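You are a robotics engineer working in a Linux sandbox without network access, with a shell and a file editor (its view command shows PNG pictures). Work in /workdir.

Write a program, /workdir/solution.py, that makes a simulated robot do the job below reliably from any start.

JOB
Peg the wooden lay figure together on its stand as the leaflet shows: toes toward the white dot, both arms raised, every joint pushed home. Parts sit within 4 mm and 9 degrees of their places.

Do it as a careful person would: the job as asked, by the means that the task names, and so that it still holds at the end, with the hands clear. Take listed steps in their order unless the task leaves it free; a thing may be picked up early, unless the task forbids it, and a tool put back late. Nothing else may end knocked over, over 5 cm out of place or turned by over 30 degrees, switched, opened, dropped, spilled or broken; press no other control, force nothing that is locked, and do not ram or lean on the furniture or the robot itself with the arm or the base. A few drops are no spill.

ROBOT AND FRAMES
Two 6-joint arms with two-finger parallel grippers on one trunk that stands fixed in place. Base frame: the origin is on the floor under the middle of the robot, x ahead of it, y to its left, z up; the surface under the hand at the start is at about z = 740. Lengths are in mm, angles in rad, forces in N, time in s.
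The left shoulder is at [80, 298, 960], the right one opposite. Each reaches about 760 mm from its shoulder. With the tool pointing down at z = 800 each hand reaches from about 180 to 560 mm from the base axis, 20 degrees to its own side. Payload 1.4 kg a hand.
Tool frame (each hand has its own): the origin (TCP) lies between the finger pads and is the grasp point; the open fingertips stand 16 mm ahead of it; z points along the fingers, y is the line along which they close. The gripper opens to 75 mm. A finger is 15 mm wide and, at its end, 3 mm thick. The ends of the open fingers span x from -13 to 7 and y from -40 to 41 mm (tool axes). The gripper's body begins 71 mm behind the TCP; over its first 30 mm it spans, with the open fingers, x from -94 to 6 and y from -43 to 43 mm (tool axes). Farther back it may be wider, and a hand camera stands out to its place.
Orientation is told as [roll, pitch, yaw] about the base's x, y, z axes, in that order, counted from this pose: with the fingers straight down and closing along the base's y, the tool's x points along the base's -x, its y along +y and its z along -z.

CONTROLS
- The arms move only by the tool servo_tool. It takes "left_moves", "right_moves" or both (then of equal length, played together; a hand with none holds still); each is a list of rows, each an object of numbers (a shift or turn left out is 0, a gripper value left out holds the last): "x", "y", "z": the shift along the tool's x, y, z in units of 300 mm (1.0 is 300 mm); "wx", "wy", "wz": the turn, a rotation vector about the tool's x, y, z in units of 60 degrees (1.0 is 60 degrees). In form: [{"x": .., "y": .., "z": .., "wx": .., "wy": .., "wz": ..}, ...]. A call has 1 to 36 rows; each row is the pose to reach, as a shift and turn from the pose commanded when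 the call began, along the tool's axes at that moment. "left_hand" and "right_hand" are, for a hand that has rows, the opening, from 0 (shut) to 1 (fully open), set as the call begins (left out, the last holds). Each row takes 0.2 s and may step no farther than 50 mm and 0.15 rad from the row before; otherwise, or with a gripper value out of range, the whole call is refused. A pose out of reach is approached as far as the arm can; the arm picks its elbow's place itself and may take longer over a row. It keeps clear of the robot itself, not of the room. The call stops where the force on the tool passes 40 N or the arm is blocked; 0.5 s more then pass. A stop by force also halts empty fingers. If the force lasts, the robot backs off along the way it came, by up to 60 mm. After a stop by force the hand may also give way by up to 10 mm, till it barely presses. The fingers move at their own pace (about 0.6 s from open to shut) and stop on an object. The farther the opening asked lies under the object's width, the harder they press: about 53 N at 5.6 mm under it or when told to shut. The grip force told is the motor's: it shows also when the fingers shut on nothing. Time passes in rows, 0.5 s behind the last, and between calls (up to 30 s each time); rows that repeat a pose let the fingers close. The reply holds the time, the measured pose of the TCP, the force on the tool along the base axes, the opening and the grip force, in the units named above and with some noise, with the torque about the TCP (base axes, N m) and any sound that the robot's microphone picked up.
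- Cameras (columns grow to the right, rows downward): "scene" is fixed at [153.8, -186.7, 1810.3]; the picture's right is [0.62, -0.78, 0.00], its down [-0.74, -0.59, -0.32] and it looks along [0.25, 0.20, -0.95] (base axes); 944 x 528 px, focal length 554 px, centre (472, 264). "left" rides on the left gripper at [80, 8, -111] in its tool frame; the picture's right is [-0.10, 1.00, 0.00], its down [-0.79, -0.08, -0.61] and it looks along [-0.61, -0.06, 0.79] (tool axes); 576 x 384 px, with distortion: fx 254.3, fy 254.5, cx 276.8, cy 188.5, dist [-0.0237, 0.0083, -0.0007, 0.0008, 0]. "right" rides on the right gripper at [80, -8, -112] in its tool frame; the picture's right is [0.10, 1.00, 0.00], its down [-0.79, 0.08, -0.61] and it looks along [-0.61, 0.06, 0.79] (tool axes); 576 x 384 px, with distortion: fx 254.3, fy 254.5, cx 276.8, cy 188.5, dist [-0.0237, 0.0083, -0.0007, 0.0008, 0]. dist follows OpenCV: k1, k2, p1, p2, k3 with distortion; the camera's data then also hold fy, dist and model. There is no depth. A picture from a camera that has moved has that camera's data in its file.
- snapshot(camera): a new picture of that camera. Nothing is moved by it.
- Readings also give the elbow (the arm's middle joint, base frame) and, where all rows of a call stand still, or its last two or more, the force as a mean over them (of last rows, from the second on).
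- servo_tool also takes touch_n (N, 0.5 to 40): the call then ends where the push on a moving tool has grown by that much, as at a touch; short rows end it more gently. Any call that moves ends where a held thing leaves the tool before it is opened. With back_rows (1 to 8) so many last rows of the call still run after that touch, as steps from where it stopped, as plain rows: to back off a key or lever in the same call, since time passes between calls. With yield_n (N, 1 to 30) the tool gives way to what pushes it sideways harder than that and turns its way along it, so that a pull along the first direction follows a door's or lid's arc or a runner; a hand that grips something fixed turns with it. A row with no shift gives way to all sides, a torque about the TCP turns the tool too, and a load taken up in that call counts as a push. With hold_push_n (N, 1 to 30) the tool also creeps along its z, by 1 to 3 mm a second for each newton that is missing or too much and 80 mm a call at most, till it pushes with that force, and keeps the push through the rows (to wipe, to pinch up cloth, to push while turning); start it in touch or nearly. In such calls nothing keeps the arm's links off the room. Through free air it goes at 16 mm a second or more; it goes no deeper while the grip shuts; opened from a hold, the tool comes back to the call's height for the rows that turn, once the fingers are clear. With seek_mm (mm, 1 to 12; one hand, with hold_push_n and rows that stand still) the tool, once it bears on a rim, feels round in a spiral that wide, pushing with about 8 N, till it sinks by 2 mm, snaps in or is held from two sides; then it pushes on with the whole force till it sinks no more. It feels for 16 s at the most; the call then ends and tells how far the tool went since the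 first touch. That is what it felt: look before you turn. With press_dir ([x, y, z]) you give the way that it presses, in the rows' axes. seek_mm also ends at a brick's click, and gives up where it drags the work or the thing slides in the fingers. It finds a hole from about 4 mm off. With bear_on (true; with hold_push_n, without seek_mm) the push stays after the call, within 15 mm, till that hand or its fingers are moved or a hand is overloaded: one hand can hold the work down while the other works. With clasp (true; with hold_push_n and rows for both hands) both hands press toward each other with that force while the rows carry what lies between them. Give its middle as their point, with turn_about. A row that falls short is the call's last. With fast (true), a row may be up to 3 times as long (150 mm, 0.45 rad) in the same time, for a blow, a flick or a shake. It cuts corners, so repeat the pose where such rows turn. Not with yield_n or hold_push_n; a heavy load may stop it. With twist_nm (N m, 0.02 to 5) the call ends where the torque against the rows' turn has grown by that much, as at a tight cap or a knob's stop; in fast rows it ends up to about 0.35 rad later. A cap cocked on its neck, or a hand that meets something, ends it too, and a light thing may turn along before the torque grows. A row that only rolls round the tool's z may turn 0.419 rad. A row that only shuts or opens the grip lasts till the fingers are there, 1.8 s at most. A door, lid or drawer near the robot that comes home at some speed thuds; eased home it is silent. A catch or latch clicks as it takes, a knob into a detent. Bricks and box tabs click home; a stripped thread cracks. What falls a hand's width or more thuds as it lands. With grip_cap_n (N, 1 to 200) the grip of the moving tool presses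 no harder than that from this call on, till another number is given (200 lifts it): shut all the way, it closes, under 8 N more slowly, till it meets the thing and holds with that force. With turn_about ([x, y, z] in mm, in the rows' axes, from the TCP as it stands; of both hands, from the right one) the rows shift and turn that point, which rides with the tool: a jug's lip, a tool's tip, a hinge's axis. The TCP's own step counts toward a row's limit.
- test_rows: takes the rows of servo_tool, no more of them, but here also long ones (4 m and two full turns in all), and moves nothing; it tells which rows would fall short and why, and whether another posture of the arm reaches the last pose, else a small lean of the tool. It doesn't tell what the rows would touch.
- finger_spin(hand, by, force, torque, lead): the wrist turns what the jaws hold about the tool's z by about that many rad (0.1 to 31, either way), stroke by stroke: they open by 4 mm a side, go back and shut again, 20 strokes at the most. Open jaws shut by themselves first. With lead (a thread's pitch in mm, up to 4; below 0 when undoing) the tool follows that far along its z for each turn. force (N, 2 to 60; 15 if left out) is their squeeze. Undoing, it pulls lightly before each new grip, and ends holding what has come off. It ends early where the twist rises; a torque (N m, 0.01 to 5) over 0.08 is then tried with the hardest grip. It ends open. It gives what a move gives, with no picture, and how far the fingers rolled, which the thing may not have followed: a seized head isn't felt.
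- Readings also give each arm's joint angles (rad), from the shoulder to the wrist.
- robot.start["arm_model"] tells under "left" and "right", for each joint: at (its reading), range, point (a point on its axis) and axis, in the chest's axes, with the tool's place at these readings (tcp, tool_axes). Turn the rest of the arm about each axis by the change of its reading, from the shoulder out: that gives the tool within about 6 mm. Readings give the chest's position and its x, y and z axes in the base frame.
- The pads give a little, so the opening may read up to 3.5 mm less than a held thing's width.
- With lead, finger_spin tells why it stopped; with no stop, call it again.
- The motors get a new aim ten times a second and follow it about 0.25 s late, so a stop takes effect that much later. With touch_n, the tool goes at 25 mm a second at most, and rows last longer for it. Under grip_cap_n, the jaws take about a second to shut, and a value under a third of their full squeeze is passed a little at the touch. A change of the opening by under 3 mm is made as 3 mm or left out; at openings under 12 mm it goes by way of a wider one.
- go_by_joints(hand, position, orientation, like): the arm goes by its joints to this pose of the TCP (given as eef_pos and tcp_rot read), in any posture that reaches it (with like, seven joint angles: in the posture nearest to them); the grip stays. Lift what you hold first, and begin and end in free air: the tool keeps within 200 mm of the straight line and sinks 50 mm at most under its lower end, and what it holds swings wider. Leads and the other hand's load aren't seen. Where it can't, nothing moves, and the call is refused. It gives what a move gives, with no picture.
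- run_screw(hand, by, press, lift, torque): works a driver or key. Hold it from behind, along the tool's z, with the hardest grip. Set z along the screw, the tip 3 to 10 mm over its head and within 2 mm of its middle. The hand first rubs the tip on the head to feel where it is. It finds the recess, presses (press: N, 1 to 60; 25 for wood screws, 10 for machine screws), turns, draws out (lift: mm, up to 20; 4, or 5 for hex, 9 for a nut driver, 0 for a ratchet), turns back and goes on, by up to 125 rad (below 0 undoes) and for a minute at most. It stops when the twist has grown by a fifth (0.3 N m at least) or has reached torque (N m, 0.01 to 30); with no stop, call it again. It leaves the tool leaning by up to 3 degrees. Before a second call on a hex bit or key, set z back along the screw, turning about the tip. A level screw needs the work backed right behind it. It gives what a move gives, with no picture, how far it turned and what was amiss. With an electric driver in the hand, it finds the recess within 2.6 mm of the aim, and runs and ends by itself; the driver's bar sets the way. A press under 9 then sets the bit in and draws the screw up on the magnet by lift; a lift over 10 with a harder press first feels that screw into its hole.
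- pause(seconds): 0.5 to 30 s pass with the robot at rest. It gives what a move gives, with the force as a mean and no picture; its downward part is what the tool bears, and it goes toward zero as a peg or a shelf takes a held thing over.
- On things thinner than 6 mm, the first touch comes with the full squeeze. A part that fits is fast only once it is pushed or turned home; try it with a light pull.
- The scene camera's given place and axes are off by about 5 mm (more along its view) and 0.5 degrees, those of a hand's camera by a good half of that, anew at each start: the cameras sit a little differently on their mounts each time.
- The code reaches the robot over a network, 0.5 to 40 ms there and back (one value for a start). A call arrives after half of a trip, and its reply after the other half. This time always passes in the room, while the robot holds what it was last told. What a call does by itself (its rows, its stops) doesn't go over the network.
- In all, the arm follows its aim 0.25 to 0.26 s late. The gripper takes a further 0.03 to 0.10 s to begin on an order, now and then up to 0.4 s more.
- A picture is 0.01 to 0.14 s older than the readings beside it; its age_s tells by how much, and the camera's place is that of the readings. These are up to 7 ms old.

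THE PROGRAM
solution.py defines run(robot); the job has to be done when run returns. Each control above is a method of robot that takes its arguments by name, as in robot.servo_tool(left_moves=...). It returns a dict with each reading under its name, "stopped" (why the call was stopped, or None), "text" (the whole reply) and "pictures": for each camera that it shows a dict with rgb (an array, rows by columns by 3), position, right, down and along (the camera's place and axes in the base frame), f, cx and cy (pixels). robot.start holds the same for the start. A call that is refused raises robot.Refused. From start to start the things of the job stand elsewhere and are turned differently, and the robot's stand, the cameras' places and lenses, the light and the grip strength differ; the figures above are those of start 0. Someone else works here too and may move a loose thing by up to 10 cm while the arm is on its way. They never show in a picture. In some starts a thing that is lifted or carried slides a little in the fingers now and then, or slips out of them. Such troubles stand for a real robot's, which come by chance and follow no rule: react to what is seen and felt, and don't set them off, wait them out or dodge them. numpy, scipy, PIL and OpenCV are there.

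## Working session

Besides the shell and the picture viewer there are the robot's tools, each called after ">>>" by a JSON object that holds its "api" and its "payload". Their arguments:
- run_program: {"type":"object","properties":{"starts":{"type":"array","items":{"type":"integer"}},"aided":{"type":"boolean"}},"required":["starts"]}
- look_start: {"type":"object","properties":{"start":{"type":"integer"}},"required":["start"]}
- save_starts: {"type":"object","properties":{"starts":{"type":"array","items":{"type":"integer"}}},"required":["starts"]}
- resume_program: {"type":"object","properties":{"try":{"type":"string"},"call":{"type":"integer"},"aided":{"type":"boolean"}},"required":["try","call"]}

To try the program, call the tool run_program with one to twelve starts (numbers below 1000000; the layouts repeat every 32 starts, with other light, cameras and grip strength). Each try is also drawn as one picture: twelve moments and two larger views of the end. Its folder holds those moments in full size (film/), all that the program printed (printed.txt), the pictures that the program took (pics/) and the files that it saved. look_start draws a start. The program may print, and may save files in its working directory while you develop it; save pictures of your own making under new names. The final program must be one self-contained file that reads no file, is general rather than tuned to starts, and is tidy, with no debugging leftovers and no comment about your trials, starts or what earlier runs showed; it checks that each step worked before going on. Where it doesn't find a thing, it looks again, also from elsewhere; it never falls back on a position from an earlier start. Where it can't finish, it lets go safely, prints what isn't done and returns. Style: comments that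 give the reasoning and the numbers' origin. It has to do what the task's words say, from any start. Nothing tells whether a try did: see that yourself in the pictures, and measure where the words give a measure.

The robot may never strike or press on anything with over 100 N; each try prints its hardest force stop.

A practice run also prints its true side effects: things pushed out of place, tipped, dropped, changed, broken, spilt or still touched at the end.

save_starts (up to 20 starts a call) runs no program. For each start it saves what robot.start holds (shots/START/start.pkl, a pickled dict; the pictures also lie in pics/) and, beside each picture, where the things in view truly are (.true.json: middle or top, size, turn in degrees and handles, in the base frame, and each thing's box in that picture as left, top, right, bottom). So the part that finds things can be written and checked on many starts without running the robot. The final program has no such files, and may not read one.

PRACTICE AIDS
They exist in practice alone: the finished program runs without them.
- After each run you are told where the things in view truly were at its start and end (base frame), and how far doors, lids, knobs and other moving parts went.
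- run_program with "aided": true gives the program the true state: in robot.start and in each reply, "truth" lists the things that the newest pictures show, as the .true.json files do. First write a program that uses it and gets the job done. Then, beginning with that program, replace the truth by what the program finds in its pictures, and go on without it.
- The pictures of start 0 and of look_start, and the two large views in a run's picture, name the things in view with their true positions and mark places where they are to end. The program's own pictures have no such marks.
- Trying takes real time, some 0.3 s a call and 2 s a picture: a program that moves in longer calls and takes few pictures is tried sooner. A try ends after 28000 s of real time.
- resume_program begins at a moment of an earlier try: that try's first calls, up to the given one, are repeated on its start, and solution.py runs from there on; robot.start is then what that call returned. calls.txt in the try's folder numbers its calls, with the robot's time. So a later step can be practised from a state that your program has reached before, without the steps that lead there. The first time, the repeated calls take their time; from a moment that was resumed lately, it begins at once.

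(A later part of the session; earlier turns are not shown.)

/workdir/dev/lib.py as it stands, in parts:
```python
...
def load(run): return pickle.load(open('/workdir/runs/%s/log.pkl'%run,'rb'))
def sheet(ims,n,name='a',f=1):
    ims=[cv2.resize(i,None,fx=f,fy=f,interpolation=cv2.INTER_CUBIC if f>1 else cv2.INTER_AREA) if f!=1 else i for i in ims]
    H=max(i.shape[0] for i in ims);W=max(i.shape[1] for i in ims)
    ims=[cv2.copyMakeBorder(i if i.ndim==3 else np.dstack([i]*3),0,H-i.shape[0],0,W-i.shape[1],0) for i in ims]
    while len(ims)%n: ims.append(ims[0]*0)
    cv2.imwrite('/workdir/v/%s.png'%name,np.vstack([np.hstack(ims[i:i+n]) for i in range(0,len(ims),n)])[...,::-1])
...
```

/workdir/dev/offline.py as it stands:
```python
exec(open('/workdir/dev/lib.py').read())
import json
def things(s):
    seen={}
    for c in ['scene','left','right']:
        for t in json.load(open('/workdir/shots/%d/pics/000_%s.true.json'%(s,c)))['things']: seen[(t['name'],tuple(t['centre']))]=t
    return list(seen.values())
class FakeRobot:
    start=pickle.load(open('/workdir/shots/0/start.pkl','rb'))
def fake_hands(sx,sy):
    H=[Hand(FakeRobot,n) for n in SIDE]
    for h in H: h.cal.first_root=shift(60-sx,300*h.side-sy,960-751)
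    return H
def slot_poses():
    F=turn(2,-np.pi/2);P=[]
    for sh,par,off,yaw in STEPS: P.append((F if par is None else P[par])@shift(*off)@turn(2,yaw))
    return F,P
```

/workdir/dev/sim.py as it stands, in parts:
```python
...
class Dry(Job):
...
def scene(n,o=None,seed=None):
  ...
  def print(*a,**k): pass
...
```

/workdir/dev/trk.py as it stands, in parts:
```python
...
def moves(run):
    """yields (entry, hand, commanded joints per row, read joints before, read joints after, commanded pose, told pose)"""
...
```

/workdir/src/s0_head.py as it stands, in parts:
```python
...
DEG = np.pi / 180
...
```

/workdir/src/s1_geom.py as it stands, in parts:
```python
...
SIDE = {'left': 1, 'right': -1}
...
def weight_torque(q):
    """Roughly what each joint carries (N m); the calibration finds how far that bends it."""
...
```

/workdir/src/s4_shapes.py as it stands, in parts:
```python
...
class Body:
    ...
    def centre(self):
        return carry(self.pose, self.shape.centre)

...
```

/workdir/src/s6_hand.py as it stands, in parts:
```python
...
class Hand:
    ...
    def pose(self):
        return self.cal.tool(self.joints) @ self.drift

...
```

```bash
cd /workdir && f(){ awk '{$1=$1};1' | sed 's/\[ /[/g; s/ \]/]/g; s/\. / /g' | cut -c1-${1:-170}; }; grep -n -B8 -A4 'SEAT 7 call 30' runs/019_start1/out.txt | f 200; grep -n -B2 'TROUBLE the waist' runs/019_start1/out.txt | f 300; grep -A8 'PICK waist.*call 458' runs/019_start1/out.txt | f 200;  grep -A13 'PICK waist.*call 635' runs/019_start1/out.txt | f 300; ls runs/019_start1/*.jpg | tr '\n' ' ' | sed 's/runs.019_start1.//g'
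```

```text
125- truth hand(-40 98 18 y129 t0) fore(66 100 28 y29 t0) foot(-14 -19 36 y-90 t0) foot(-14 19 36 y-90 t0) shin(0 19 78 y-161 t0) shin(0 -19 78 y62 t0) thig(0 19 142 y-94 t0) thig(-1 -19 142 y-81 t0) 
126-PICK waist ball left [-199 -43 16.] pitch 52 w 31/51 cost 3.2 call 298 t 392
127- sight [0.5 -0.4 0.6 -0.9 -2.1 1.2] drift [-0.2 0.2 -0.1 -0 -0.1 0.] 0.81 72
128- sight [0.9 0.9 0.3 2.5 0.4 1.5] drift [-0.2 0.1 -0.1 -0 -0.1 0.] 0.79 79
129- truth wais(-199 -43 17 y69 t0)
130- hold change [0.2 0.2 -0 -2.5 -0.8 -1.1] 0.71
131- truth wais(-198 -42 52 y69 t0)
132- width 28.8 hold [-0.8 0.7 0.1 -2.3 -0.7 -1.4] 0.71
133: SEAT 7 call 306 t 404
134- e [-1.1 1.6 27.6 -1.2 1.1 1.6] 0.78 par [0.3 -0.4 -0.3 0 -0.3 -0.4] 0.87 F [-4 1 -2.] tell [33, 18] true-est [0 0 -0.]
135- e [-0.2 -1.2 14.2 0.5 -0 0.4] 0.78 par [-0.4 0.4 0.2 -0.3 -0.2 0.2] 0.85 F [4 -1 0.] tell [35, 19] true-est [0 -1 -0.]
136- e [0 -0 9.9 1.6 -0.7 0.2] 0.76 par [0.5 0.2 -0.2 -0.8 0 -0.] 0.73 F [-3 1 2.] tell [33, 18] true-est [1 -1 0.]
137- e [-1.4 -0.5 13.5 -0.1 -0.8 0.3] 0.80 par [-0 -0 0.1 0 0 0.1] 0.86 F [5 -0 1.] tell [34, 19] true-est [1 -0 -1.]
161- e [-1.5 0.2 11.7 3.7 -0.5 0.7] 0.89 par [0.5 -0 -0.1 -2.5 0.2 0.6] 0.87 F [-2 2 3.] tell [32, 21] true-est [-0 -0 0.]
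162- truth hand(-40 98 18 y129 t0) fore(66 100 28 y29 t0) foot(-14 -19 36 y-90 t0) foot(-14 19 36 y-90 t0) shin(0 19 78 y-161 t0) shin(0 -19 78 y62 t0) thig(0 19 142 y-94 t0) thig(0 -20 142 y-81 t0) thig(0 -19 142 y-81 t0) pelv(1 0 193 y91 t3) pelv(0 0 193 y91 t0) wais(2 2 234 y18 t2) wais(-1 1 240 
163:TROUBLE the waist ball does not find its peg call 398 t 480 [-3 7 246.] [-15 -93 235.]
--
214- e [-0.1 -0.1 9.6 1.5 -0.1 -0.] 0.94 par [0.1 0.4 -0.1 -0.5 -0 0.] 0.91 F [4 -2 4.] tell [34, 15] true-est [1 -0 -1.]
215- truth hand(-40 98 18 y129 t0) fore(66 100 28 y29 t0) foot(-14 -19 36 y-90 t0) foot(-14 19 36 y-90 t0) shin(0 19 78 y-161 t0) shin(0 -19 78 y62 t0) thig(0 20 142 y-94 t0) thig(0 -19 142 y-81 t0) pelv(1 0 193 y91 t1) pelv(0 0 193 y91 t0) wais(1 0 231 y100 t1) wais(-1 0 240 y99 t1)
216:TROUBLE the waist ball does not find its peg call 531 t 605 [-8 -0 246.] [-18 -134 227.]
--
244- e [-1.1 -2 11.7 3.6 -0.2 0.6] 0.94 par [0.4 0.2 0.1 -2.7 0.1 -0.4] 0.87 F [3 -2 4.] tell [34, 15] true-est [0 -1 -0.]
245- truth hand(-40 98 18 y129 t0) fore(66 100 28 y29 t0) foot(-14 -19 36 y-90 t0) foot(-14 19 36 y-90 t0) shin(0 19 78 y-161 t0) shin(0 -19 78 y62 t0) thig(0 19 142 y-94 t0) thig(0 -20 142 y-81 t1) thig(0 20 142 y-94 t0) thig(0 -19 142 y-81 t0) pelv(1 -1 193 y91 t4) pelv(0 0 193 y91 t0) wais(0 1 23
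246:TROUBLE the waist ball does not find its peg call 620 t 668 [-9 -2 246.] [-19 -134 227.]
PICK waist ball left [-182 150 16.] pitch 52 w 31/51 cost 3.9 call 458 t 537
sight [2.1 -1.9 0.8 -0.5 0.2 0.1] drift [0.3 -0.1 0.1 0 0.1 0.] 0.76 73
sight [-0.3 -0.6 -0.1 0.8 -0 -0.1] drift [0.4 -0.1 0.1 0 0.1 0.] 0.92 74
truth wais(-178 151 17 y62 t0)
hold change [0.2 -2.1 -0.1 1 -0.1 -8.8] 0.85
truth wais(-177 152 51 y62 t0)
width 28.8 hold [-0.2 -1.3 -0.3 1.1 0.2 -8.9] 0.85
SEAT 7 call 466 t 547
e [-1.4 -0.8 26.2 0.1 0.2 1.6] 0.94 par [0.2 -0 -0.1 -0.2 -0 -0.2] 0.92 F [-3 2 -1.] tell [36, 16] true-est [-0 -1 -0.]
PICK waist ball left [-182 152 15.] pitch 45 w 31/51 cost 9.5 call 635 t 703
sight [1.2 -1.1 0.8 0.4 -0.2 3.4] drift [0.1 -0.5 -0.5 0.1 -0 0.] 0.93 69
sight [0.5 -0 0.5 -0.5 -0.4 2.8] drift [0.2 -0.5 -0.5 0.1 -0 0.1] 0.91 80
truth wais(-181 152 17 y66 t0)
hold change [0.3 1.5 0.6 0.5 0.1 2.5] 0.92
truth wais(-183 154 51 y66 t1) wais(-184 154 51 y66 t1)
width 28.8 hold [-0.4 0.2 0.3 0.2 0.3 2.4] 0.92
SEAT 7 call 644 t 717
e [-0.3 -0.1 26.8 -0.8 0.3 -0.2] 0.92 par [-0.2 0 -0.1 0.2 0.1 -0.1] 0.81 F [-6 2 -2.] tell [34, 19] true-est [0 -0 0.]
e [-0.8 -2 12.6 0.4 -0.1 -0.1] 0.92 par [-0 -0 0 -0.1 -0.1 0.2] 0.85 F [1 -1 -0.] tell [35, 18] true-est [0 -1 -0.]
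e [-0.7 -0.9 15.6 0.4 -0.2 0.4] 0.90 par [0 0 -0 -0.1 -0 -0.1] 0.92 F [5 -3 1.] tell [35, 19] true-est [0 -0 -0.]
e [0.1 -0.8 4.9 -0.4 0.1 0.3] 0.92 par [-0.1 0.1 0 0.4 -0.5 -0.] 0.81 F [-2 1 -1.] tell [25, 14] true-est [-0 -0 0.]
e [0.2 -0.1 -0 -0.6 0.1 0.1] 0.95 par [0.2 0.2 0.1 0.3 0 -0.3] 0.86 true-est [-0 -0 0.]
truth hand(-40 98 18 y129 t0) fore(66 100 28 y29 t0) foot(-14 -19 36 y-90 t0) foot(-14 19 36 y-90 t0) shin(0 19 78 y-161 t0) shin(0 -19 78 y62 t0) thig(0 20 142 y-94 t0) thig(0 -19 142 y-81 t0) pelv(0 0 193 y90 t0) wais(0 0 222 y-1 t0)
d0132.jpg d0452.jpg d0628.jpg d0725.jpg p0061.jpg p0124.jpg p0141.jpg p0170.jpg p0195.jpg p0225.jpg p0252.jpg p0279.jpg p0306.jpg p0466.jpg p0644.jpg p0670.jpg p0701.jpg p0718.jpg p0733.jpg p0775.jpg p0805.jpg p0829.jpg s0116_01.jpg s0162_00.jpg s0186_03.jpg s0217_02.jpg s0244_05.jpg s0271_04.jpg s0298_06.jpg s0398_07.jpg s0445_07.jpg s0531_07.jpg s0620_07.jpg s0662_07.jpg s0767_08.jpg s0797_09.jpg s0821_10.jpg 
```

```bash
cd /workdir && python3 dev/trk.py 019_start1 60 112 left | cut -c1-170 | awk '{$1=$1};1' | sed 's/\[ /[/g; s/ \]/]/g; s/\. / /g'; python3 dev/trk.py 019_start1 305 345 left | cut -c1-170 | awk '{$1=$1};1' | sed 's/\[ /[/g; s/ \]/]/g; s/\. / /g'
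```

```text
60 l 4 q [-31 39 103 -10 34 29.] dcmd [0 -5.3 -1 6.7 -0.5 -0.3] q-cmd [-0.04 0.43 0.38 -1.23 -0.15 -0.21] pos [0.2 -0.3 -3.1] F [1 -1 -3.]
62 l 16 q [-8 57 64 29 49 56.] dcmd [22.3 18.7 -40.4 38 14.6 26.4] q-cmd [0.06 -0.53 0.89 -0.04 0.57 0.29] pos [-3.4 -0.3 0.6] F [-6 0 -0.]
66 l 5 q [-9 59 63 28 49 56.] dcmd [-0.9 1.6 0.1 -1.6 0.3 1.1] q-cmd [-0 -0.26 0.2 0.21 0.58 -0.67] pos [-2.2 -0.9 1.9] F [0 -1 1.]
69 l 5 q [-9 59 61 29 49 57.] dcmd [0.2 0.5 -1.5 1.8 -0 0.9] q-cmd [-0.03 -0.34 0.17 0.16 0.39 -0.77] pos [-2.1 -1.3 2.] F [-2 -1 2.]
72 l 5 q [-9 60 61 31 49 58.] dcmd [-0.1 0.1 -0.5 0.7 -0.1 0.4] q-cmd [-0.05 -0.06 -0.2 0.7 0.47 -0.47] pos [-2.1 -1 1.4] F [-5 0 1.]
75 l 5 q [-9 59 61 30 49 57.] dcmd [-0 -0.3 0.6 -0.8 -0.1 -0.5] q-cmd [-0.07 -0.03 -0.35 0.88 0.32 -0.66] pos [-2.2 -1.3 1.6] F [-2 0 1.]
78 l 5 q [-9 59 60 31 49 58.] dcmd [0 0.3 -0.8 0.9 0 0.6] q-cmd [-0.04 -0.17 -0.25 0.63 0.46 -0.59] pos [-1.9 -1 2.6] F [-5 -0 0.]
81 l 5 q [-9 60 60 30 50 58.] dcmd [0.1 1.2 -0.8 -0.5 0.5 0.4] q-cmd [-0 -0.55 0.18 0.43 0.59 -0.69] pos [-2.4 -1 3.9] F [-3 1 4.]
84 l 5 q [-10 59 63 27 49 57.] dcmd [-0.6 -1.8 3.5 -2.6 -1.1 -2.4] q-cmd [0.25 0 -0.61 -0.16 1.27 0.61] pos [2.6 -1 5.2] F [4 3 5.]
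87 l 5 q [-10 59 64 27 49 58.] dcmd [-0.2 0.1 0.4 1.9 0.2 1.8] q-cmd [0.29 -0.55 -0.1 -2.44 0.81 -0.12] pos [9.4 -1.3 10.] F [-3 2 5.]
90 l 3 q [-10 60 59 32 49 58.] dcmd [0.4 1.1 -5.6 4.8 1.8 1.] q-cmd [0.04 -0.57 0.93 -1.25 -0.59 -0.45] pos [1.8 1 0.6] F [-2 1 -0.]
91 l 5 q [-10 60 59 32 49 59.] dcmd [0.1 0.1 1.2 -2.1 -1.4 0.1] q-cmd [-0.13 0.07 -0.35 0.82 0.37 -0.29] pos [-2.1 -1.6 1.5] F [1 -0 1.]
94 l 5 q [-9 60 60 32 49 58.] dcmd [0.2 -0.4 0.7 -0.8 -0 -0.4] q-cmd [-0.02 0.22 -0.45 0.74 0.59 -0.67] pos [-2.4 -1.4 -0.1] F [3 -1 -0.]
97 l 5 q [-9 60 60 31 49 58.] dcmd [-0 -0.4 0.6 -0.6 -0.2 -0.5] q-cmd [0 0.21 -0.33 0.76 0.46 -0.65] pos [-2.3 -0.8 -0.4] F [3 -0 0.]
100 l 5 q [-9 60 60 31 49 58.] dcmd [0.1 0.1 -0.3 0.3 0.1 0.2] q-cmd [-0.05 0.04 -0.31 0.87 0.52 -0.31] pos [-3.3 -1.7 0.] F [-3 0 -0.]
103 l 5 q [-9 59 61 31 49 58.] dcmd [0 -0.2 0.4 -0.6 -0.1 -0.3] q-cmd [0.11 0.08 0.1 0.64 0.64 -0.25] pos [-3.7 -0.5 -1.9] F [0 -0 -1.]
106 l 4 q [-9 60 61 29 50 57.] dcmd [0.2 0.5 1 -1.8 0.8 -1.5] q-cmd [0.05 -0.34 -0.24 1.16 0.55 0.58] pos [-2.1 -0.5 3.5] F [-3 1 3.]
109 l 4 q [-10 59 63 27 48 56.] dcmd [-0.8 -0.4 1.1 -1.9 -1.7 -1.4] q-cmd [0.04 -0.11 -0.11 0.9 0.82 0.74] pos [-3 -0.8 1.5] F [0 0 2.]
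112 l 4 q [-10 61 60 30 49 58.] dcmd [0.2 1.4 -2.6 3.9 2 3.] q-cmd [-0.02 -0.22 -0.13 0.02 -0.86 -0.43] pos [1.9 2 1.4] F [-6 1 -0.]
305 l 4 q [-47 27 127 -18 -31 -25.] dcmd [0.1 -7.2 -0.8 7.1 0.8 1.1] q-cmd [-0.01 0.43 0.11 -0.82 -0.33 -0.4] pos [0.7 -0.1 -1.6] F [-0 1 -2.]
307 l 21 q [-17 38 59 34 20 21.] dcmd [29.6 11.8 -68.3 50.3 50.8 45.6] q-cmd [0.01 -0.1 -0.07 0.77 0.34 0.6] pos [-2.3 -0.2 -0.5] F [-4 1 -2.]
311 l 5 q [-17 36 66 28 22 22.] dcmd [0.5 -2.8 7.5 -6.3 1.8 0.8] q-cmd [0.02 0.79 -0.84 1.2 0.21 0.66] pos [-0.9 -0.4 -5.1] F [4 -1 0.]
314 l 4 q [-17 37 66 26 23 23.] dcmd [0.2 1.4 0.4 -0.3 1.5 1.6] q-cmd [-0.03 -0.13 -0.55 0.26 -0.41 -0.55] pos [1 0.2 4.4] F [-3 1 2.]
317 l 4 q [-16 38 62 31 23 23.] dcmd [0 0.8 -4.5 5.2 -0.3 0.6] q-cmd [0.04 0.07 -0.42 -0.1 0.03 -0.5] pos [1.2 -0.7 2.5] F [-5 1 -1.]
318 l 5 q [-16 38 64 30 23 23.] dcmd [0 -1 1.6 -2.4 -0.8 -1.3] q-cmd [0.15 0.68 -0.41 0.84 0.61 0.56] pos [-1.1 -0.3 -5.4] F [5 -0 1.]
321 l 5 q [-17 38 62 31 22 23.] dcmd [-0.2 0.3 -1.1 1.2 -0.6 0.5] q-cmd [-0.06 0.64 -0.6 0.81 0.41 0.65] pos [-0.8 -1 -4.] F [2 -0 -0.]
324 l 5 q [-17 38 63 31 22 24.] dcmd [-0.1 -0 0.1 0.1 0.2 0.4] q-cmd [0.02 0.46 -0.32 0.96 0.48 0.55] pos [-2 -0.9 -4.7] F [5 -0 -1.]
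327 l 5 q [-17 38 62 32 22 24.] dcmd [0.1 0.3 -0.6 0.4 0.2 0.1] q-cmd [-0.03 0.43 -0.21 0.93 0.43 0.74] pos [-2 0 -5.] F [5 -2 -0.]
330 l 5 q [-17 38 62 32 23 24.] dcmd [-0 0.2 -0.4 0.3 0 0.2] q-cmd [-0.02 0.49 -0.23 0.95 0.52 0.65] pos [-2.1 -0.8 -4.9] F [4 -1 1.]
333 l 5 q [-17 38 63 30 23 24.] dcmd [0 0.7 2 -1.9 0.5 0.7] q-cmd [-0.06 -0.11 -0.57 0.43 0.18 -0.05] pos [-0.1 -0.9 3.8] F [-2 0 2.]
336 l 4 q [-16 38 61 32 23 25.] dcmd [0.1 0.5 -3.8 4.6 1.2 0.8] q-cmd [0.05 -0.48 0.81 -1.3 -0.6 -0.55] pos [1.6 1.1 1.] F [-3 -1 -2.]
337 l 5 q [-16 38 61 32 23 25.] dcmd [0 -0.9 1.4 -2.4 -1.4 -1.3] q-cmd [0.04 0.43 -0.51 0.93 0.6 0.79] pos [-1.4 -0.9 -2.5] F [-2 1 -1.]
343 l 5 q [-17 39 61 33 23 25.] dcmd [-0.1 0.2 -0.5 0.7 0.1 0.8] q-cmd [-0.05 0.45 -0.26 0.64 0.51 0.58] pos [-1.6 -0.8 -4.4] F [6 -1 1.]
```

```bash
cd /workdir && cat > /tmp/a.py <<'E'
exec(open('/workdir/dev/trk.py').read().split("if __name__")[0])
R=[]
for run in ['019_start9','019_start13','019_start1','019_start0']:
  for e,n,Q,q0,q,T,T2 in moves(run):
    if e['r']['stopped']: break
    if len(Q)<4: continue
    creep=len(Q) in(6,7) and abs(Q[-4]-Q[-5]).max()<.9*DEG and abs(Q[-2]-Q[-3]).max()<.5*DEG and abs(Q[-2]-Q[-3]).min()>.05*DEG and abs(abs(Q[-2]-Q[-3])[0]-.16*DEG)<.02*DEG
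    R.append((creep,np.sign(Q[-2]-Q[-3]),abs(Q[-2]-Q[-3])/DEG,(q-Q[-1])/DEG,weight_torque(q),(q0-Q[-1])/DEG,q/DEG))
C,W,S,E,TQ,E0,QQ=map(np.array,zip(*R));print(len(C),C.sum())
for name,sel in (('creep',C),('other',~C)):
  for j in range(6):
    out=''
    for w in (1,-1):
        m=sel&(W[:,j]==w)&((S[:,j]>.3)|C);t=TQ[m,j];e=E[m,j]
        if m.sum()<6: out+=' | -';continue
        o=np.argsort(t);out+=' | w%+d n%d '%(w,m.sum())+' '.join('(%.1f: %.2f±%.2f)'%(np.median(t[k]),np.median(e[k]),1.48*np.median(abs(e[k]-np.median(e[k])))) for k in np.array_split(o,3))
    print(name,'q%d'%(j+1),out)
E
python3 /tmp/a.py
```

```text
941 164
creep q1  | w+1 n112 (0.0: -0.07±0.04) (0.0: -0.05±0.06) (0.0: -0.04±0.08) | w-1 n52 (0.0: 0.05±0.10) (0.0: 0.01±0.09) (0.0: -0.01±0.07)
creep q2  | w+1 n86 (9.3: -0.18±0.15) (10.6: -0.14±0.13) (11.9: -0.04±0.15) | w-1 n78 (8.7: 0.26±0.18) (10.7: 0.53±0.15) (11.0: 0.59±0.16)
creep q3  | w+1 n164 (4.9: -0.07±0.24) (5.6: -0.20±0.26) (5.8: -0.36±0.36) | -
creep q4  | - | w-1 n164 (0.6: 0.65±0.29) (1.1: 0.79±0.31) (1.2: 0.83±0.30)
creep q5  | w+1 n81 (-0.4: -0.77±0.19) (0.0: -0.47±0.12) (0.4: -0.53±0.11) | w-1 n83 (-0.4: 0.48±0.16) (-0.2: 0.43±0.11) (0.2: 0.61±0.14)
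creep q6  | w+1 n88 (-0.0: -0.62±0.22) (-0.0: -0.52±0.19) (0.0: -0.55±0.23) | w-1 n76 (-0.0: 0.58±0.15) (0.0: 0.56±0.12) (0.0: 0.60±0.19)
other q1  | w+1 n190 (0.0: -0.03±0.14) (0.0: -0.07±0.10) (0.0: -0.04±0.10) | w-1 n209 (0.0: 0.09±0.16) (0.0: -0.00±0.12) (0.0: 0.03±0.11)
other q2  | w+1 n360 (6.7: -0.21±0.17) (9.8: -0.22±0.16) (11.4: -0.23±0.23) | w-1 n235 (3.2: 0.15±0.17) (7.8: 0.28±0.17) (10.8: 0.40±0.21)
other q3  | w+1 n278 (4.4: -0.13±0.24) (5.0: -0.17±0.25) (5.7: -0.23±0.36) | w-1 n337 (4.3: 0.17±0.28) (5.1: 0.18±0.32) (5.7: 0.09±0.40)
other q4  | w+1 n291 (0.3: -0.54±0.34) (0.6: -0.55±0.43) (1.2: -0.65±0.34) | w-1 n372 (0.3: 0.56±0.27) (1.0: 0.79±0.36) (1.3: 0.79±0.35)
other q5  | w+1 n161 (-0.3: -0.77±0.16) (-0.0: -0.54±0.15) (0.1: -0.54±0.25) | w-1 n161 (-0.2: 0.54±0.18) (0.0: 0.55±0.11) (0.2: 0.72±0.21)
other q6  | w+1 n200 (-0.0: -0.61±0.27) (0.0: -0.63±0.24) (0.0: -0.67±0.19) | w-1 n231 (-0.0: 0.59±0.12) (0.0: 0.59±0.18) (0.0: 0.64±0.20)
```

```bash
cd /workdir && f(){ awk '{$1=$1};1' | sed 's/\[ /[/g; s/ \]/]/g; s/\. / /g' | cut -c1-${1:-170}; }; grep -A5 'PICK torso.*call 378' runs/019_start0/out.txt | f 200; grep -A7 'PICK torso.*call 418' runs/019_start0/out.txt | f 200; python3 dev/trk.py 019_start0 380 387 left | f 200;python3 dev/trk.py 019_start0 421 427 left | f 200; python3 - <<'E'
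exec(open('/workdir/dev/lib.py').read())
L=load('019_start0')
for e in L:
    if e.get('n') in (385,386,425,426): print(e['n'],e['r']['left_grip_width'],e['r']['left_finger_force'],e['r']['stopped'])
ims=[cv2.imread('/workdir/runs/019_start0/%s.jpg'%n)[...,::-1][:, :660] for n in ('p0386','p0427')]
sheet(ims,1,'a',1.3)
E
```

```text
PICK torso left [-188 35 19.] pitch 82 w 6/26 cost 7.6 call 378 t 534
sight [0.1 -0 0 -0 -0 0.9] drift [0.2 -0.1 -0.3 0.1 0 0.] 0.89 195
sight [0.1 0 -0.5 -0.3 0.1 0.4] drift [0.2 -0.1 -0.3 0.1 0 0.] 0.83 212
truth tors(-188 35 19 y-118 t85)
TROUBLE the torso has left the left hand call 386 t 550 [-157 15 65.] [-245 -461 243.]
AUDIT call 401 t 578 unseated [] loose 8 0:[0.2 -0.7 -1.3 -1.2 0 -1.5] s0.83
PICK torso left [-180 34 19.] pitch 82 w 6/26 cost 7.9 call 418 t 615
sight [-0.2 -0.1 -0.1 -0.8 0.3 -0.3] drift [0.4 0.2 -0 0 0.1 -0.] 0.90 193
sight [-0.5 -0.4 -0.7 -0 -0.2 -0.1] drift [0.4 0.2 -0 0 0.1 -0.] 0.86 212
truth tors(-181 34 19 y-121 t85)
hold change [-0.5 -0.6 0.1 -0.3 0.3 -0.4] 0.83
truth tors(-179 33 51 y-121 t85)
width 4.8 hold [-0.5 -0.8 -0.4 -0.3 0.4 -0.2] 0.83
SEAT 8 call 427 t 631
380 l 14 q [-37 37 88 57 -5 -6.] dcmd [-61.7 51.5 -22.8 -13.6 -4.7 -14.1] q-cmd [0.02 -0.34 0.32 0.09 -0.45 0.49] pos [0 2.1 1.3] F [-3 2 0.]
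382 l 5 q [-37 41 93 50 -6 -7.] dcmd [-0.1 4.2 4.2 -7.7 -2.2 -0.3] q-cmd [0.07 -0.66 0.51 0.01 0.34 0.35] pos [-1.5 0 2.4] F [-1 0 1.]
384 l 4 q [-37 43 93 48 -6 -6.] dcmd [-0.1 1.7 0 -1.6 -0.3 1.1] q-cmd [0.07 -0.47 0.49 0.04 0.68 -0.43] pos [-2.2 -0.6 1.7] F [-2 1 1.]
385 l 1 q [-37 43 92 48 -6 -6.] dcmd [-0 0 0 -0 -0 -0.] q-cmd [0.07 0.1 -0.26 0.1 0.63 -0.43] pos [-0.4 -1.9 0.2] F [-2 4 0.]
386 l 4 q [-37 40 90 54 -6 -6.] dcmd [0.2 -3.7 -3 6.8 0.6 -0.1] q-cmd [0.06 0.21 0.41 -0.88 0.1 -0.3] pos [0.3 -0.3 -3.6] F [1 -1 -2.]
387 l 7 q [-37 37 86 61 -6 -7.] dcmd [-0.4 -2.9 -4.3 7.4 0.1 -0.9] q-cmd [0.07 0.2 0.34 -0.71 -0.07 0.43] pos [1.3 0.7 -2.7] F [-0 1 -2.]
422 l 5 q [-37 43 89 52 -7 -5.] dcmd [0.7 4.6 3.4 -7.1 -0 2.2] q-cmd [-0.06 -0.07 -0.32 0.78 -0.39 -0.43] pos [-0.6 1.3 2.] F [-2 1 0.]
424 l 3 q [-37 44 90 49 -7 -5.] dcmd [0.3 1 1.1 -2.2 0.4 -1.2] q-cmd [-0.11 -0.13 -0.26 0.62 -0.59 0.61] pos [0.7 1.3 2.6] F [-0 0 -0.]
425 l 1 q [-37 44 91 49 -6 -5.] dcmd [-0 0 0 0 0 -0.] q-cmd [0.07 -0.19 -0.15 0.45 -0.36 0.5] pos [1.1 1.4 2.4] F [1 -2 2.]
426 l 4 q [-37 41 88 54 -7 -5.] dcmd [0.1 -3.8 -2.9 7.1 -0.4 0.8] q-cmd [0.06 0.04 0.65 -1.35 -0.07 -0.2] pos [1.2 -0.6 -3.6] F [-0 -1 -2.]
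385 4.6 52.9 None
386 0.0 40.7 stopped in row 4 (left hand): the held thing left the tool; the commanded pose is now the measured one
425 4.8 52.6 None
426 4.8 53.0 None
```

View /workdir/v/a.png

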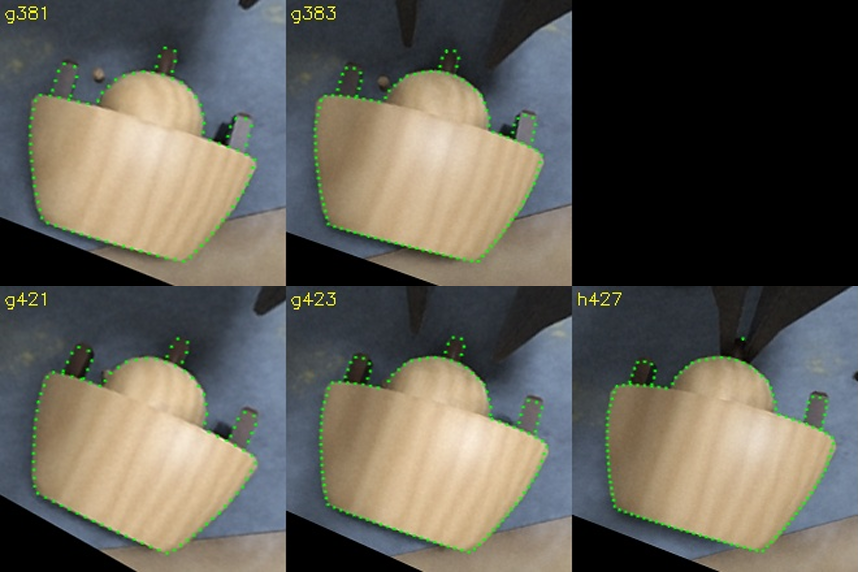

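```bash
cd /workdir && python3 dev/sum.py 019_start2 | cut -c1-230 | tail -22; python3 - <<'E'
exec(open('/workdir/dev/sim.py').read().split("if __name__")[0])
for n in (2,5,4,6,14):
    s,o=scene(n)
    for b in s.loose:
        if b.tilt>.5: print(n,o[:2],b.shape.name,b.centre.round(),'axis',b.pose[:3,2].round(2),'x',b.pose[:3,0].round(2))
E
```

```text
== 019_start2
STOCK 23 views; wanted 17 lost [] found 17 thig(112 287 t1 s0.75) hand(-106 402 t97 s0.91) arm(137 119 t1 s0.72) wais(117 7 t2 s0.70) tors(151 331 t86 s0.72) call 70 t 133
70 footL p52 w6 =4.3 [-2.4 0.1 -1.6 -0.3 1.5 -0.1] 0.87 S1: -0.2,-0.1,11 0.0,0.1,4 | -0.2,-0.1,-1.7
94 footL p0 w18 =17.8 [-0.1 -1.3 0.6 -4 -0.1 0.2] 0.90 put down 
110 footR p60 w6 =4.3 [2.2 0 -1.1 -0.1 -2.1 -2.3] 0.92 S0: -0.2,-3.1,11 -0.5,2.6,14 3.9,-1.4,11 0.6,2.0,14 2.3,-1.1,11 1.6,1.9,9 -0.0,-0.3,7 0.3,0.4,6 | -0.1,0.3,-1.4
152 shinL p60 w21 =19.8 [-0.6 1.4 1.7 2 1.3 0] 0.74 S3: -1.1,1.1,17 -0.9,-1.7,13 -0.2,-1.2,13 0.6,0.0,7 | 0.3,0.2,0.1
181 shinR p60 w21 =19.7 [0.2 -0.6 0.6 -0.5 0 -0.2] 0.81 S2: 1.4,-0.4,16 1.5,0.1,15 2.7,-1.2,13 2.3,0.3,16 0.9,1.4,18 0.1,2.2,12 1.0,-0.0,15 -0.0,-0.3,8 | -0.0,-0.2,0.1
225 thighR p60 w26 =24.2 [-0.6 0.3 0.1 1.1 0.2 -0] 0.93 S4: 0.8,-1.7,12 1.6,-1.4,13 2.1,-1.5,13 0.6,0.3,18 2.1,1.6,12 1.0,0.6,14 0.2,1.0,17 0.3,-0.8,16 0.1,0.3,8 | 0.1,-0.1,0.6
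271 thighL p52 w26 =24.6 [0.1 -0.5 0.6 -1.2 1.5 0.1] 0.82 S5: 1.2,-0.1,16 -0.2,-1.6,13 -1.8,0.2,15 -0.1,-0.7,16 -0.0,0.0,6 | 0.1,-0.0,0.5
304 pelviL p45 w67 =65.6 [0.2 0.6 -1.2 -1.8 -0.2 -1.6] 0.62 S6: -0.9,-1.6,20 -0.2,-0.6,13 | -0.1,-0.1,0.2
328 waistL p52 w6 =4.6 [-0.1 0.7 -1 -5.7 2.1 -1.4] 0.71 S7: 0.6,-0.8,18 0.5,0.4,9 | 0.4,0.5,-0.2
352 torsoL p138 w68
TROUBLE the fingers closed to 0.0 mm on the torso, not to 68 call 360 t 504 [93 332 65] [-12 -98 247]
AUDIT call 375 t 531 unseated [] loose 8
STOCK 2 views; wanted ['torso'] lost [] found 1 tors(176 338 t87 s0.78) call 385 t 546
385 torsoL p138 w68
TROUBLE the fingers closed to 0.0 mm on the torso, not to 68 call 393 t 556 [122 320 65] [-25 -127 138]
AUDIT call 408 t 585 unseated [] loose 8
Traceback (most recent call last):
IndexError: index 0 is out of bounds for axis 0 with size 0
END 8 call 408 t 585 cpu 98 MB 406
2 [560.  80.] hand [-106.  402.   -4.] axis [ 0.    0.98 -0.17] x [ 1. -0. -0.]
2 [560.  80.] torso [152. 331.   8.] axis [ 0.99 -0.14  0.1 ] x [-0.13 -0.99 -0.08]
5 [410. -70.] torso [157. 309.   9.] axis [ 0.99 -0.08  0.09] x [-0.08 -1.   -0.02]
4 [460.  80.] hand [134. 306.  -4.] axis [ 0.99 -0.12 -0.11] x [-0.12 -0.99  0.03]
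6 [410.  80.] thigh [143. 114.   1.] axis [1.   0.06 0.04] x [ 0.04 -0.   -1.  ]
14 [560. -20.] thigh [140. 224.   1.] axis [ 1.   -0.04  0.01] x [ 0.01 -0.01 -1.  ]
```

View /workdir/shots/2/pics/000_scene.png

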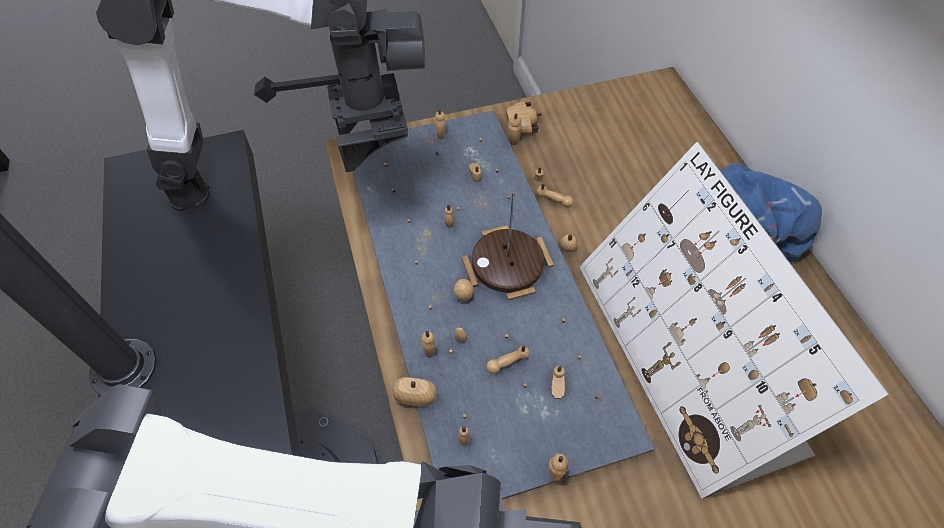

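```bash
cd /workdir && f(){ awk '{$1=$1};1' | sed 's/\[ /[/g; s/ \]/]/g; s/\. / /g' | cut -c1-${1:-170}; }; grep -A12 'PICK arm.*call 821' runs/019_start1/out.txt | f 200; python3 dev/sum.py 019_start13 | cut -c1-300 | tail -n +2
```

```text
PICK arm left [-147 -320 14.] pitch 60 w 6/26 cost 7.4 call 821 t 935
sight [-0.4 -0.4 0.2 -0.4 0.2 -0.5] drift [-0.8 -0.4 -0.2 0.1 -0.1 -0.1] 0.88 114
sight [1 -0.8 0.4 -0.4 -0.1 -0.1] drift [-0.7 -0.6 -0.2 0.1 -0.1 -0.1] 0.80 123
truth arm(-147 -320 15 y79 t0)
hold change [0.1 -0.3 0.1 1.5 -0.3 0.6] 0.95
truth arm(-146 -320 47 y79 t0)
width 4.7 hold [0.5 0.1 0.2 1.8 -0.4 0.7] 0.95
SEAT 12 call 829 t 948
truth hand(-40 98 18 y129 t0) fore(66 100 28 y29 t0) foot(-14 -19 36 y-90 t0) foot(-14 19 36 y-90 t0) shin(0 19 78 y-161 t0) shin(0 -19 78 y62 t0) thig(0 20 142 y-94 t0) thig(0 -19 142 y-81 t0) pelv(0
TROUBLE the arm has left the left hand call 830 t 955 [-77 94 339.] [-32 -88 330.]
AUDIT call 844 t 979 unseated [] loose 5
truth hand(-40 98 18 y129 t0) fore(66 100 28 y29 t0) foot(-14 -19 36 y-90 t0) foot(-14 19 36 y-90 t0) shin(0 19 78 y-161 t0) shin(0 -19 78 y62 t0) thig(0 20 142 y-94 t0) thig(0 -19 142 y-81 t0) pelv(0
STOCK 4 views; wanted ['arm'] lost [] found 0 call 864 t 1025
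STOCK 24 views; wanted 17 lost [] found 17 foot(69 120 t1 s0.74) arm(136 269 t2 s0.69) call 53 t 92
53 footR p60 w6 =4.5 [0.1 -0.3 0.8 -0.1 0.1 -1.1] 0.93 S0: 1.9,-1.1,12 -1.0,-1.2,14 1.3,-1.6,12 1.1,-1.6,13 0.9,-1.4,13 0.1,-0.4,6 | 0.2,0.3,-1.8
88 footL p52 w6
TROUBLE the fingers closed to 14.4 mm on the foot, not to 6 call 96 t 154 [71 147 82] [-37 -28 105]
AUDIT call 107 t 180 unseated [] loose 15
STOCK 4 views; wanted ['foot'] lost [] found 1 foot(67 119 t2 s0.73) call 115 t 189
115 footL p52 w6 =4.5 [-1.9 -0.3 1.8 -1.5 2.6 -5.2] 0.91 S1: 0.3,-0.6,14 -0.0,-0.3,6 | 0.1,-0.3,-1.2
138 shinR p52 w19 =17.7 [-1.9 -0.7 -0.7 -1 3.4 -0.2] 0.87 S2: 0.8,-0.8,16 -0.4,-0.1,8 | -0.5,-0.2,0.2
161 shinL p60 w19 =17.4 [-0.5 -0.2 0.3 0 0.2 0.2] 0.88 S3: -0.1,-1.6,14 -0.8,-1.6,16 -0.1,0.4,16 -0.2,0.2,6 | 0.2,0.0,-0.1
192 thighR p52 w26 =24.6 [-0.3 -0 0.3 -0.1 0.6 0.2] 0.93 S4: 1.9,-0.2,13 1.2,-0.3,14 0.3,0.1,7 | 0.2,0.3,0.3
219 thighL p45 w26 =24.6 [0.1 -2.7 1.1 -1.7 1.9 0.1] 0.88 S5: -1.3,-0.1,15 2nd -1.2,-0.6,15 0.2,-0.5,6 | -0.6,0.3,0.1
246 pelviL p45 w67 =65.7 [-0.3 1.9 -0.3 3.8 0.7 3.1] 0.78 S6: 0.1,-4.0,19 -0.0,-2.2,21 -1.5,-2.7,20 0.4,-1.6,22 -0.5,-1.7,21 4.8,0.4,18 0.1,2.9,18 1.4,1.2,18 -0.1,-1.0,20 0.8,-0.6,12 | 0.3,0.1,-0.2
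295 waistR p45 w31 =28.8 [-0.2 -0.3 0 -0.3 1.1 -0.8] 0.88 S7: 0.3,0.3,14 0.3,0.4,7 | -0.1,0.3,-0.0
319 torsoL p45 w38
TROUBLE the left arm stopped in row 4 (left hand): the held thing left the tool; the commanded pose is now the measured one call 326 t 461 [-194 290 93] [-14 -27 277]
LAY
AUDIT call 345 t 502 unseated [] loose 8
STOCK 4 views; wanted ['torso'] lost [] found 1 tors(-179 16 t85 s0.89) call 363 t 543
363 torsoL p90 w6 =4.8 [0.8 0.1 0 -0.8 -0.8 3.4] 0.81 S8: -3.1,-0.3,12 -1.3,-0.9,11 -1.7,-1.3,14 0.5,-1.3,14 0.5,-1.1,15 0.2,-0.5,6 | -0.2,-0.0,0.4
399 neckL p45 w16 =15.0 [-0.2 0.1 0.2 0.6 -1.2 -0.1] 0.89 S9: 1.1,-0.8,15 0.5,-0.3,18 0.7,0.4,8 | -0.0,0.0,-0.6
426 headL p52 w33 =30.9 [-1 0.3 1.1 -1.4 2.8 -0] 0.79 S10: -2.2,0.5,15 -0.1,-1.1,16 0.1,-0.4,8 | -0.2,-0.2,0.3
453 armR p52 w22 =20.7 [3 -0.8 -2.3 -0.1 -0.8 1.4] 0.85 S11: 1.2,1.6,15 1.0,1.6,14 1.4,0.7,16 0.9,1.6,19 1.1,-0.5,15 -0.1,-0.2,6 | -0.2,0.3,-0.1
489 armL p30 w22 =20.4 [0.9 0.5 -0.9 1.1 0.2 1.7] 0.79 hand over =4.5 6.0 [-0.1 -0.1 -0.8 -0.7 0.1 0.1] 0.97 S12: -0.5,-3.3,15 -1.0,-3.7,15 -1.6,-3.9,15 -1.8,-3.2,15 -0.4,-2.0,15 -0.7,-1.4,15 -0.4,0.4,12 -1.0,-0.7,6 | -0.1,0.3,-0.5
546 foreaR p52 w14 =12.3 [1.6 -3 -4.6 -3 2 0.4] 0.92 S13: 1.6,-2.9,12 1.0,-2.7,12 1.3,-0.9,11 1.7,-0.7,11 -0.0,-1.9,14 -0.3,-1.2,6 | 0.6,-2.0,0.2
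TROUBLE the forearm does not show in its place call 581 t 807 [-78 21 304] [-33 -87 381]
AUDIT call 603 t 859 unseated [13] loose 3 0:[0.4 0.2 -1.2 -0.6 0.4 -0.3] s0.00 1:[0.4 -0.1 -0.5 0.3 -0.5 -1.8] s0.00 2:[-0.1 0.1 0.6 0.9 -0.4 0] s0.00 3:[0 0.3 -0.1 -0.2 0.3 0] s0.00 4:[0 0.2 -0.4 -0.6 0 0.1] s0.00 5:[-0.3 0.1 -0.6 -0.3 0.3 0.6] s0.00 6:[0.8 
STOCK 4 views; wanted ['forearm'] lost [] found 1 fore(-192 -27 t94 s0.94) call 622 t 912
622 foreaL p45 w14 =12.3 [0.5 0.6 -0.5 0.8 0.5 0.1] 0.91 S14: -0.6,2.7,14 0.4,1.0,16 -0.3,0.4,8 | -0.6,0.6,-0.3
648 foreaR p90 w17 =15.9 [3.7 -0.3 3.3 -1.7 -3.4 0.4] 0.77 S13: 0.1,-2.1,16 0.8,-1.7,14 1.9,0.3,16 1.2,1.0,14 -0.1,-0.2,16 0.5,0.4,5 | 0.0,0.2,-0.1
685 handL p45 w21 =20.4 [0.1 -1.4 0.5 -1.1 -0.5 -1.3] 0.87 put down 
700 handL p52 w21 =20.7 [0.2 -0.3 -0.2 1.2 -0.4 -1.8] 0.83 S16: 2.4,-1.0,15 -1.5,1.2,16 -0.9,-0.3,16 -1.3,-0.1,18 -0.4,0.4,16 -0.2,0.9,8 | -0.1,0.2,0.0
735 handR p52 w19
TROUBLE the fingers closed to 11.1 mm on the hand, not to 19 call 743 t 1058 [-35 82 395] [-65 -221 81]
AUDIT call 758 t 1088 unseated [] loose 0 0:[0.4 0.3 -1.2 -0.6 0.4 -0.3] s0.58 1:[0.3 -0.2 -0.5 0.3 -0.5 -1.8] s0.00
STOCK 4 views; wanted ['hand'] lost [] found 1 hand(-47 -205 t1 s0.95) call 768 t 1114
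768 handR p52 w21 =20.4 [-0.5 -9.1 0.9 -5.1 2.9 10] 0.86 put down 
783 handR p52 w19
TROUBLE the fingers closed to 9.0 mm on the hand, not to 19 call 791 t 1148 [-259 362 253] [-105 129 76]
AUDIT call 805 t 1175 unseated [] loose 0 0:[0.4 0.3 -1.2 -0.8 0.4 -0.2] s0.00 1:[0.5 -0.2 -0.5 0.2 -0.6 -1.7] s0.64
STOCK 4 views; wanted ['hand'] lost [] found 1 hand(-100 137 t1 s0.94) call 816 t 1206
816 handR p52 w19 =18.3 [-2.9 4.3 0.7 -0.2 -0.8 -0] 0.89 S15: 0.5,-0.6,16 0.4,-2.9,10 1.4,-2.6,15 -0.6,1.8,20 -0.2,-0.3,15 0.5,-0.6,7 | 0.3,-0.2,0.1
AUDIT call 866 t 1270 unseated [] loose 0 0:[0.4 0.2 -1.1 -0.8 0.5 -0.1] s0.64 1:[0.4 -0.3 -0.5 0.2 -0.5 -1.7] s0.00
END verdict [171 3] ['hand15 [-3 171 -1] y-3 t1', 'hand16 [-3 1 -1] y-3 t1']
END 17 call 871 t 1279 cpu 159 MB 425
```

```bash
cd /workdir && python3 - <<'E'
exec(open('/workdir/dev/lib.py').read())
import glob
for run in sorted(glob.glob('/workdir/runs/01[6-9]_*')):
    try: L=load(run.split('/')[-1])
    except Exception: continue
    for i,e in enumerate(L):
        t=e['r'].get('text','')
        x=[l for l in t.split('\n') if not l.startswith(('clock','left_','right_','chest','stops so','left joints','right joints')) and l.strip()]
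        if e['kind']=='servo_tool' and x: print(run[-11:],e['n'],len(e['kw'].get('left_moves',e['kw'].get('right_moves'))),[l[:150] for l in x],[e['r'][s+'_grip_width'] for s in SIDE])
E
cat runs/019_start1/printed.txt | tail -12 | cut -c1-300
```

```text
/017_start9 61 4 ['stopped in row 4 (right hand): the held thing left the tool; the commanded pose is now the measured one'] [74.9, 0.0]
/018_start9 377 18 ['heard: thud', 'stopped in row 5 (left hand): the held thing left the tool; the commanded pose is now the measured one'] [0.0, 74.9]
/019_start0 341 4 ['stopped in row 4 (left hand): the held thing left the tool; the commanded pose is now the measured one'] [4.6, 41.9]
/019_start0 386 4 ['stopped in row 4 (left hand): the held thing left the tool; the commanded pose is now the measured one'] [0.0, 74.8]
/019_start0 802 1 ['heard: thud, thud'] [75.0, 29.0]
/019_start1 830 29 ['heard: thud, thud', 'stopped in row 24 (left hand): the held thing left the tool; the commanded pose is now the measured one'] [0.0, 74.5]
019_start13 326 4 ['stopped in row 4 (left hand): the held thing left the tool; the commanded pose is now the measured one'] [4.5, 41.7]
019_start13 578 1 ['heard: thud'] [75.0, 25.2]
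/019_start5 44 12 ["right hand out of reach, approached as far as the arm can: row 9 (row 9: the arm would meet the robot's body; short by 2.0 mm and 0.052 rad)"] [75.0, 75.0]
Setback: the fingers closed to 5.0 mm on the torso, not to 38.
Setback: the fingers closed to 4.3 mm on the torso, not to 38.
Setback: the arm has left the left hand.
Setback: not to be found: arm.
Setback: not to be found: arm.
Setback: not to be found: arm.
Setback: not to be found: arm.
Setback: not to be found: arm.
Setback: not to be found: arm.
Setback: not to be found: arm.
Setback: not to be found: arm.
Not done, or not seen to be home: arm, arm, forearm, forearm, hand, hand.
```

```bash
cd /workdir && f(){ awk '{$1=$1};1' | sed 's/\[ /[/g; s/ \]/]/g; s/\. / /g' | cut -c1-${1:-170}; }; grep -A17 'PICK forearm.*call 546' runs/019_start13/out.txt | f 170; cp runs/019_start13/s0581_13.jpg v/a.jpg
```

```text
PICK forearm right [-57 -329 27.] pitch 52 w 14/34 cost 1.5 call 546 t 774
sight [-0.2 -0.1 0.1 0.3 0.9 -0.] drift [0 0 0 -0 -0 -0.] 0.93 79
sight [0.1 -0.8 -0.1 0.2 0.9 -0.] drift [-0 0 -0 -0 -0 -0.] 0.93 91
truth fore(-57 -329 28 y-87 t0)
hold change [3.5 -0.1 1.3 -2.9 1 0.] 0.92
truth fore(-57 -326 64 y-87 t3)
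width 12.3 hold [1.6 -3 -4.6 -3 2 0.4] 0.92
SEAT 13 call 554 t 786
e [0 -7.4 24 0.4 -0.2 -0.4] 0.91 par [0.7 0.6 -0.1 0.2 0.3 -0.2] 0.93 F [-1 -1 -1.] tell [33, 17] true-est [1 1 1.]
e [1.6 -2.9 12.1 -1.1 -3.6 0.6] 0.89 par [-0 -0.1 -1 0.2 2.6 -0.3] 0.94 F [2 1 2.] tell [33, 18] true-est [2 1 1.]
e [1 -2.7 12 -0.7 -1.8 0.3] 0.94 par [0.1 -0.1 -0.5 0.2 0.8 0.] 0.95 F [2 3 2.] tell [33, 17] true-est [2 1 0.]
e [1.3 -0.9 10.9 -0.7 1 0.9] 0.90 par [0.1 0.5 0.3 0.3 -1.3 -0.7] 0.93 F [2 0 1.] tell [34, 17] true-est [2 0 1.]
e [1.7 -0.7 11.1 -0.4 1.8 1.4] 0.86 par [-0.3 -0.3 0.9 0.6 -1.7 -1.1] 0.97 F [3 3 2.] tell [34, 17] true-est [0 0 1.]
e [-0 -1.9 13.8 -0 0.3 -0.] 0.90 par [-0.2 -0 0.3 0 -0.4 0.] 0.96 F [0 1 -1.] tell [32, 17] true-est [0 0 0.]
e [-0.3 -1.2 5.5 -0.3 0.3 -0.2] 0.90 par [-0.5 -0.1 -0.3 0.1 -0.3 -0.3] 0.13 F [-1 -2 -2.] tell [32, 16] true-est [0 1 1.]
e [0.6 -2 0.2 1.5 0.2 -1.1] 0.24 par [-0.2 0.5 -0.2 -0.2 -0.2 0.8] 0.94 true-est [-58 -188 -305.]
truth foot(-14 19 36 y-91 t0) foot(-14 -19 36 y-90 t0) shin(0 19 78 y10 t0) shin(0 -19 78 y-66 t0) thig(0 -19 142 y-132 t0) thig(0 19 142 y149 t0) pelv(0 0 193 y90 t0) wa
TROUBLE the forearm does not show in its place call 581 t 807 [-78 21 304.] [-33 -87 381.]
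```

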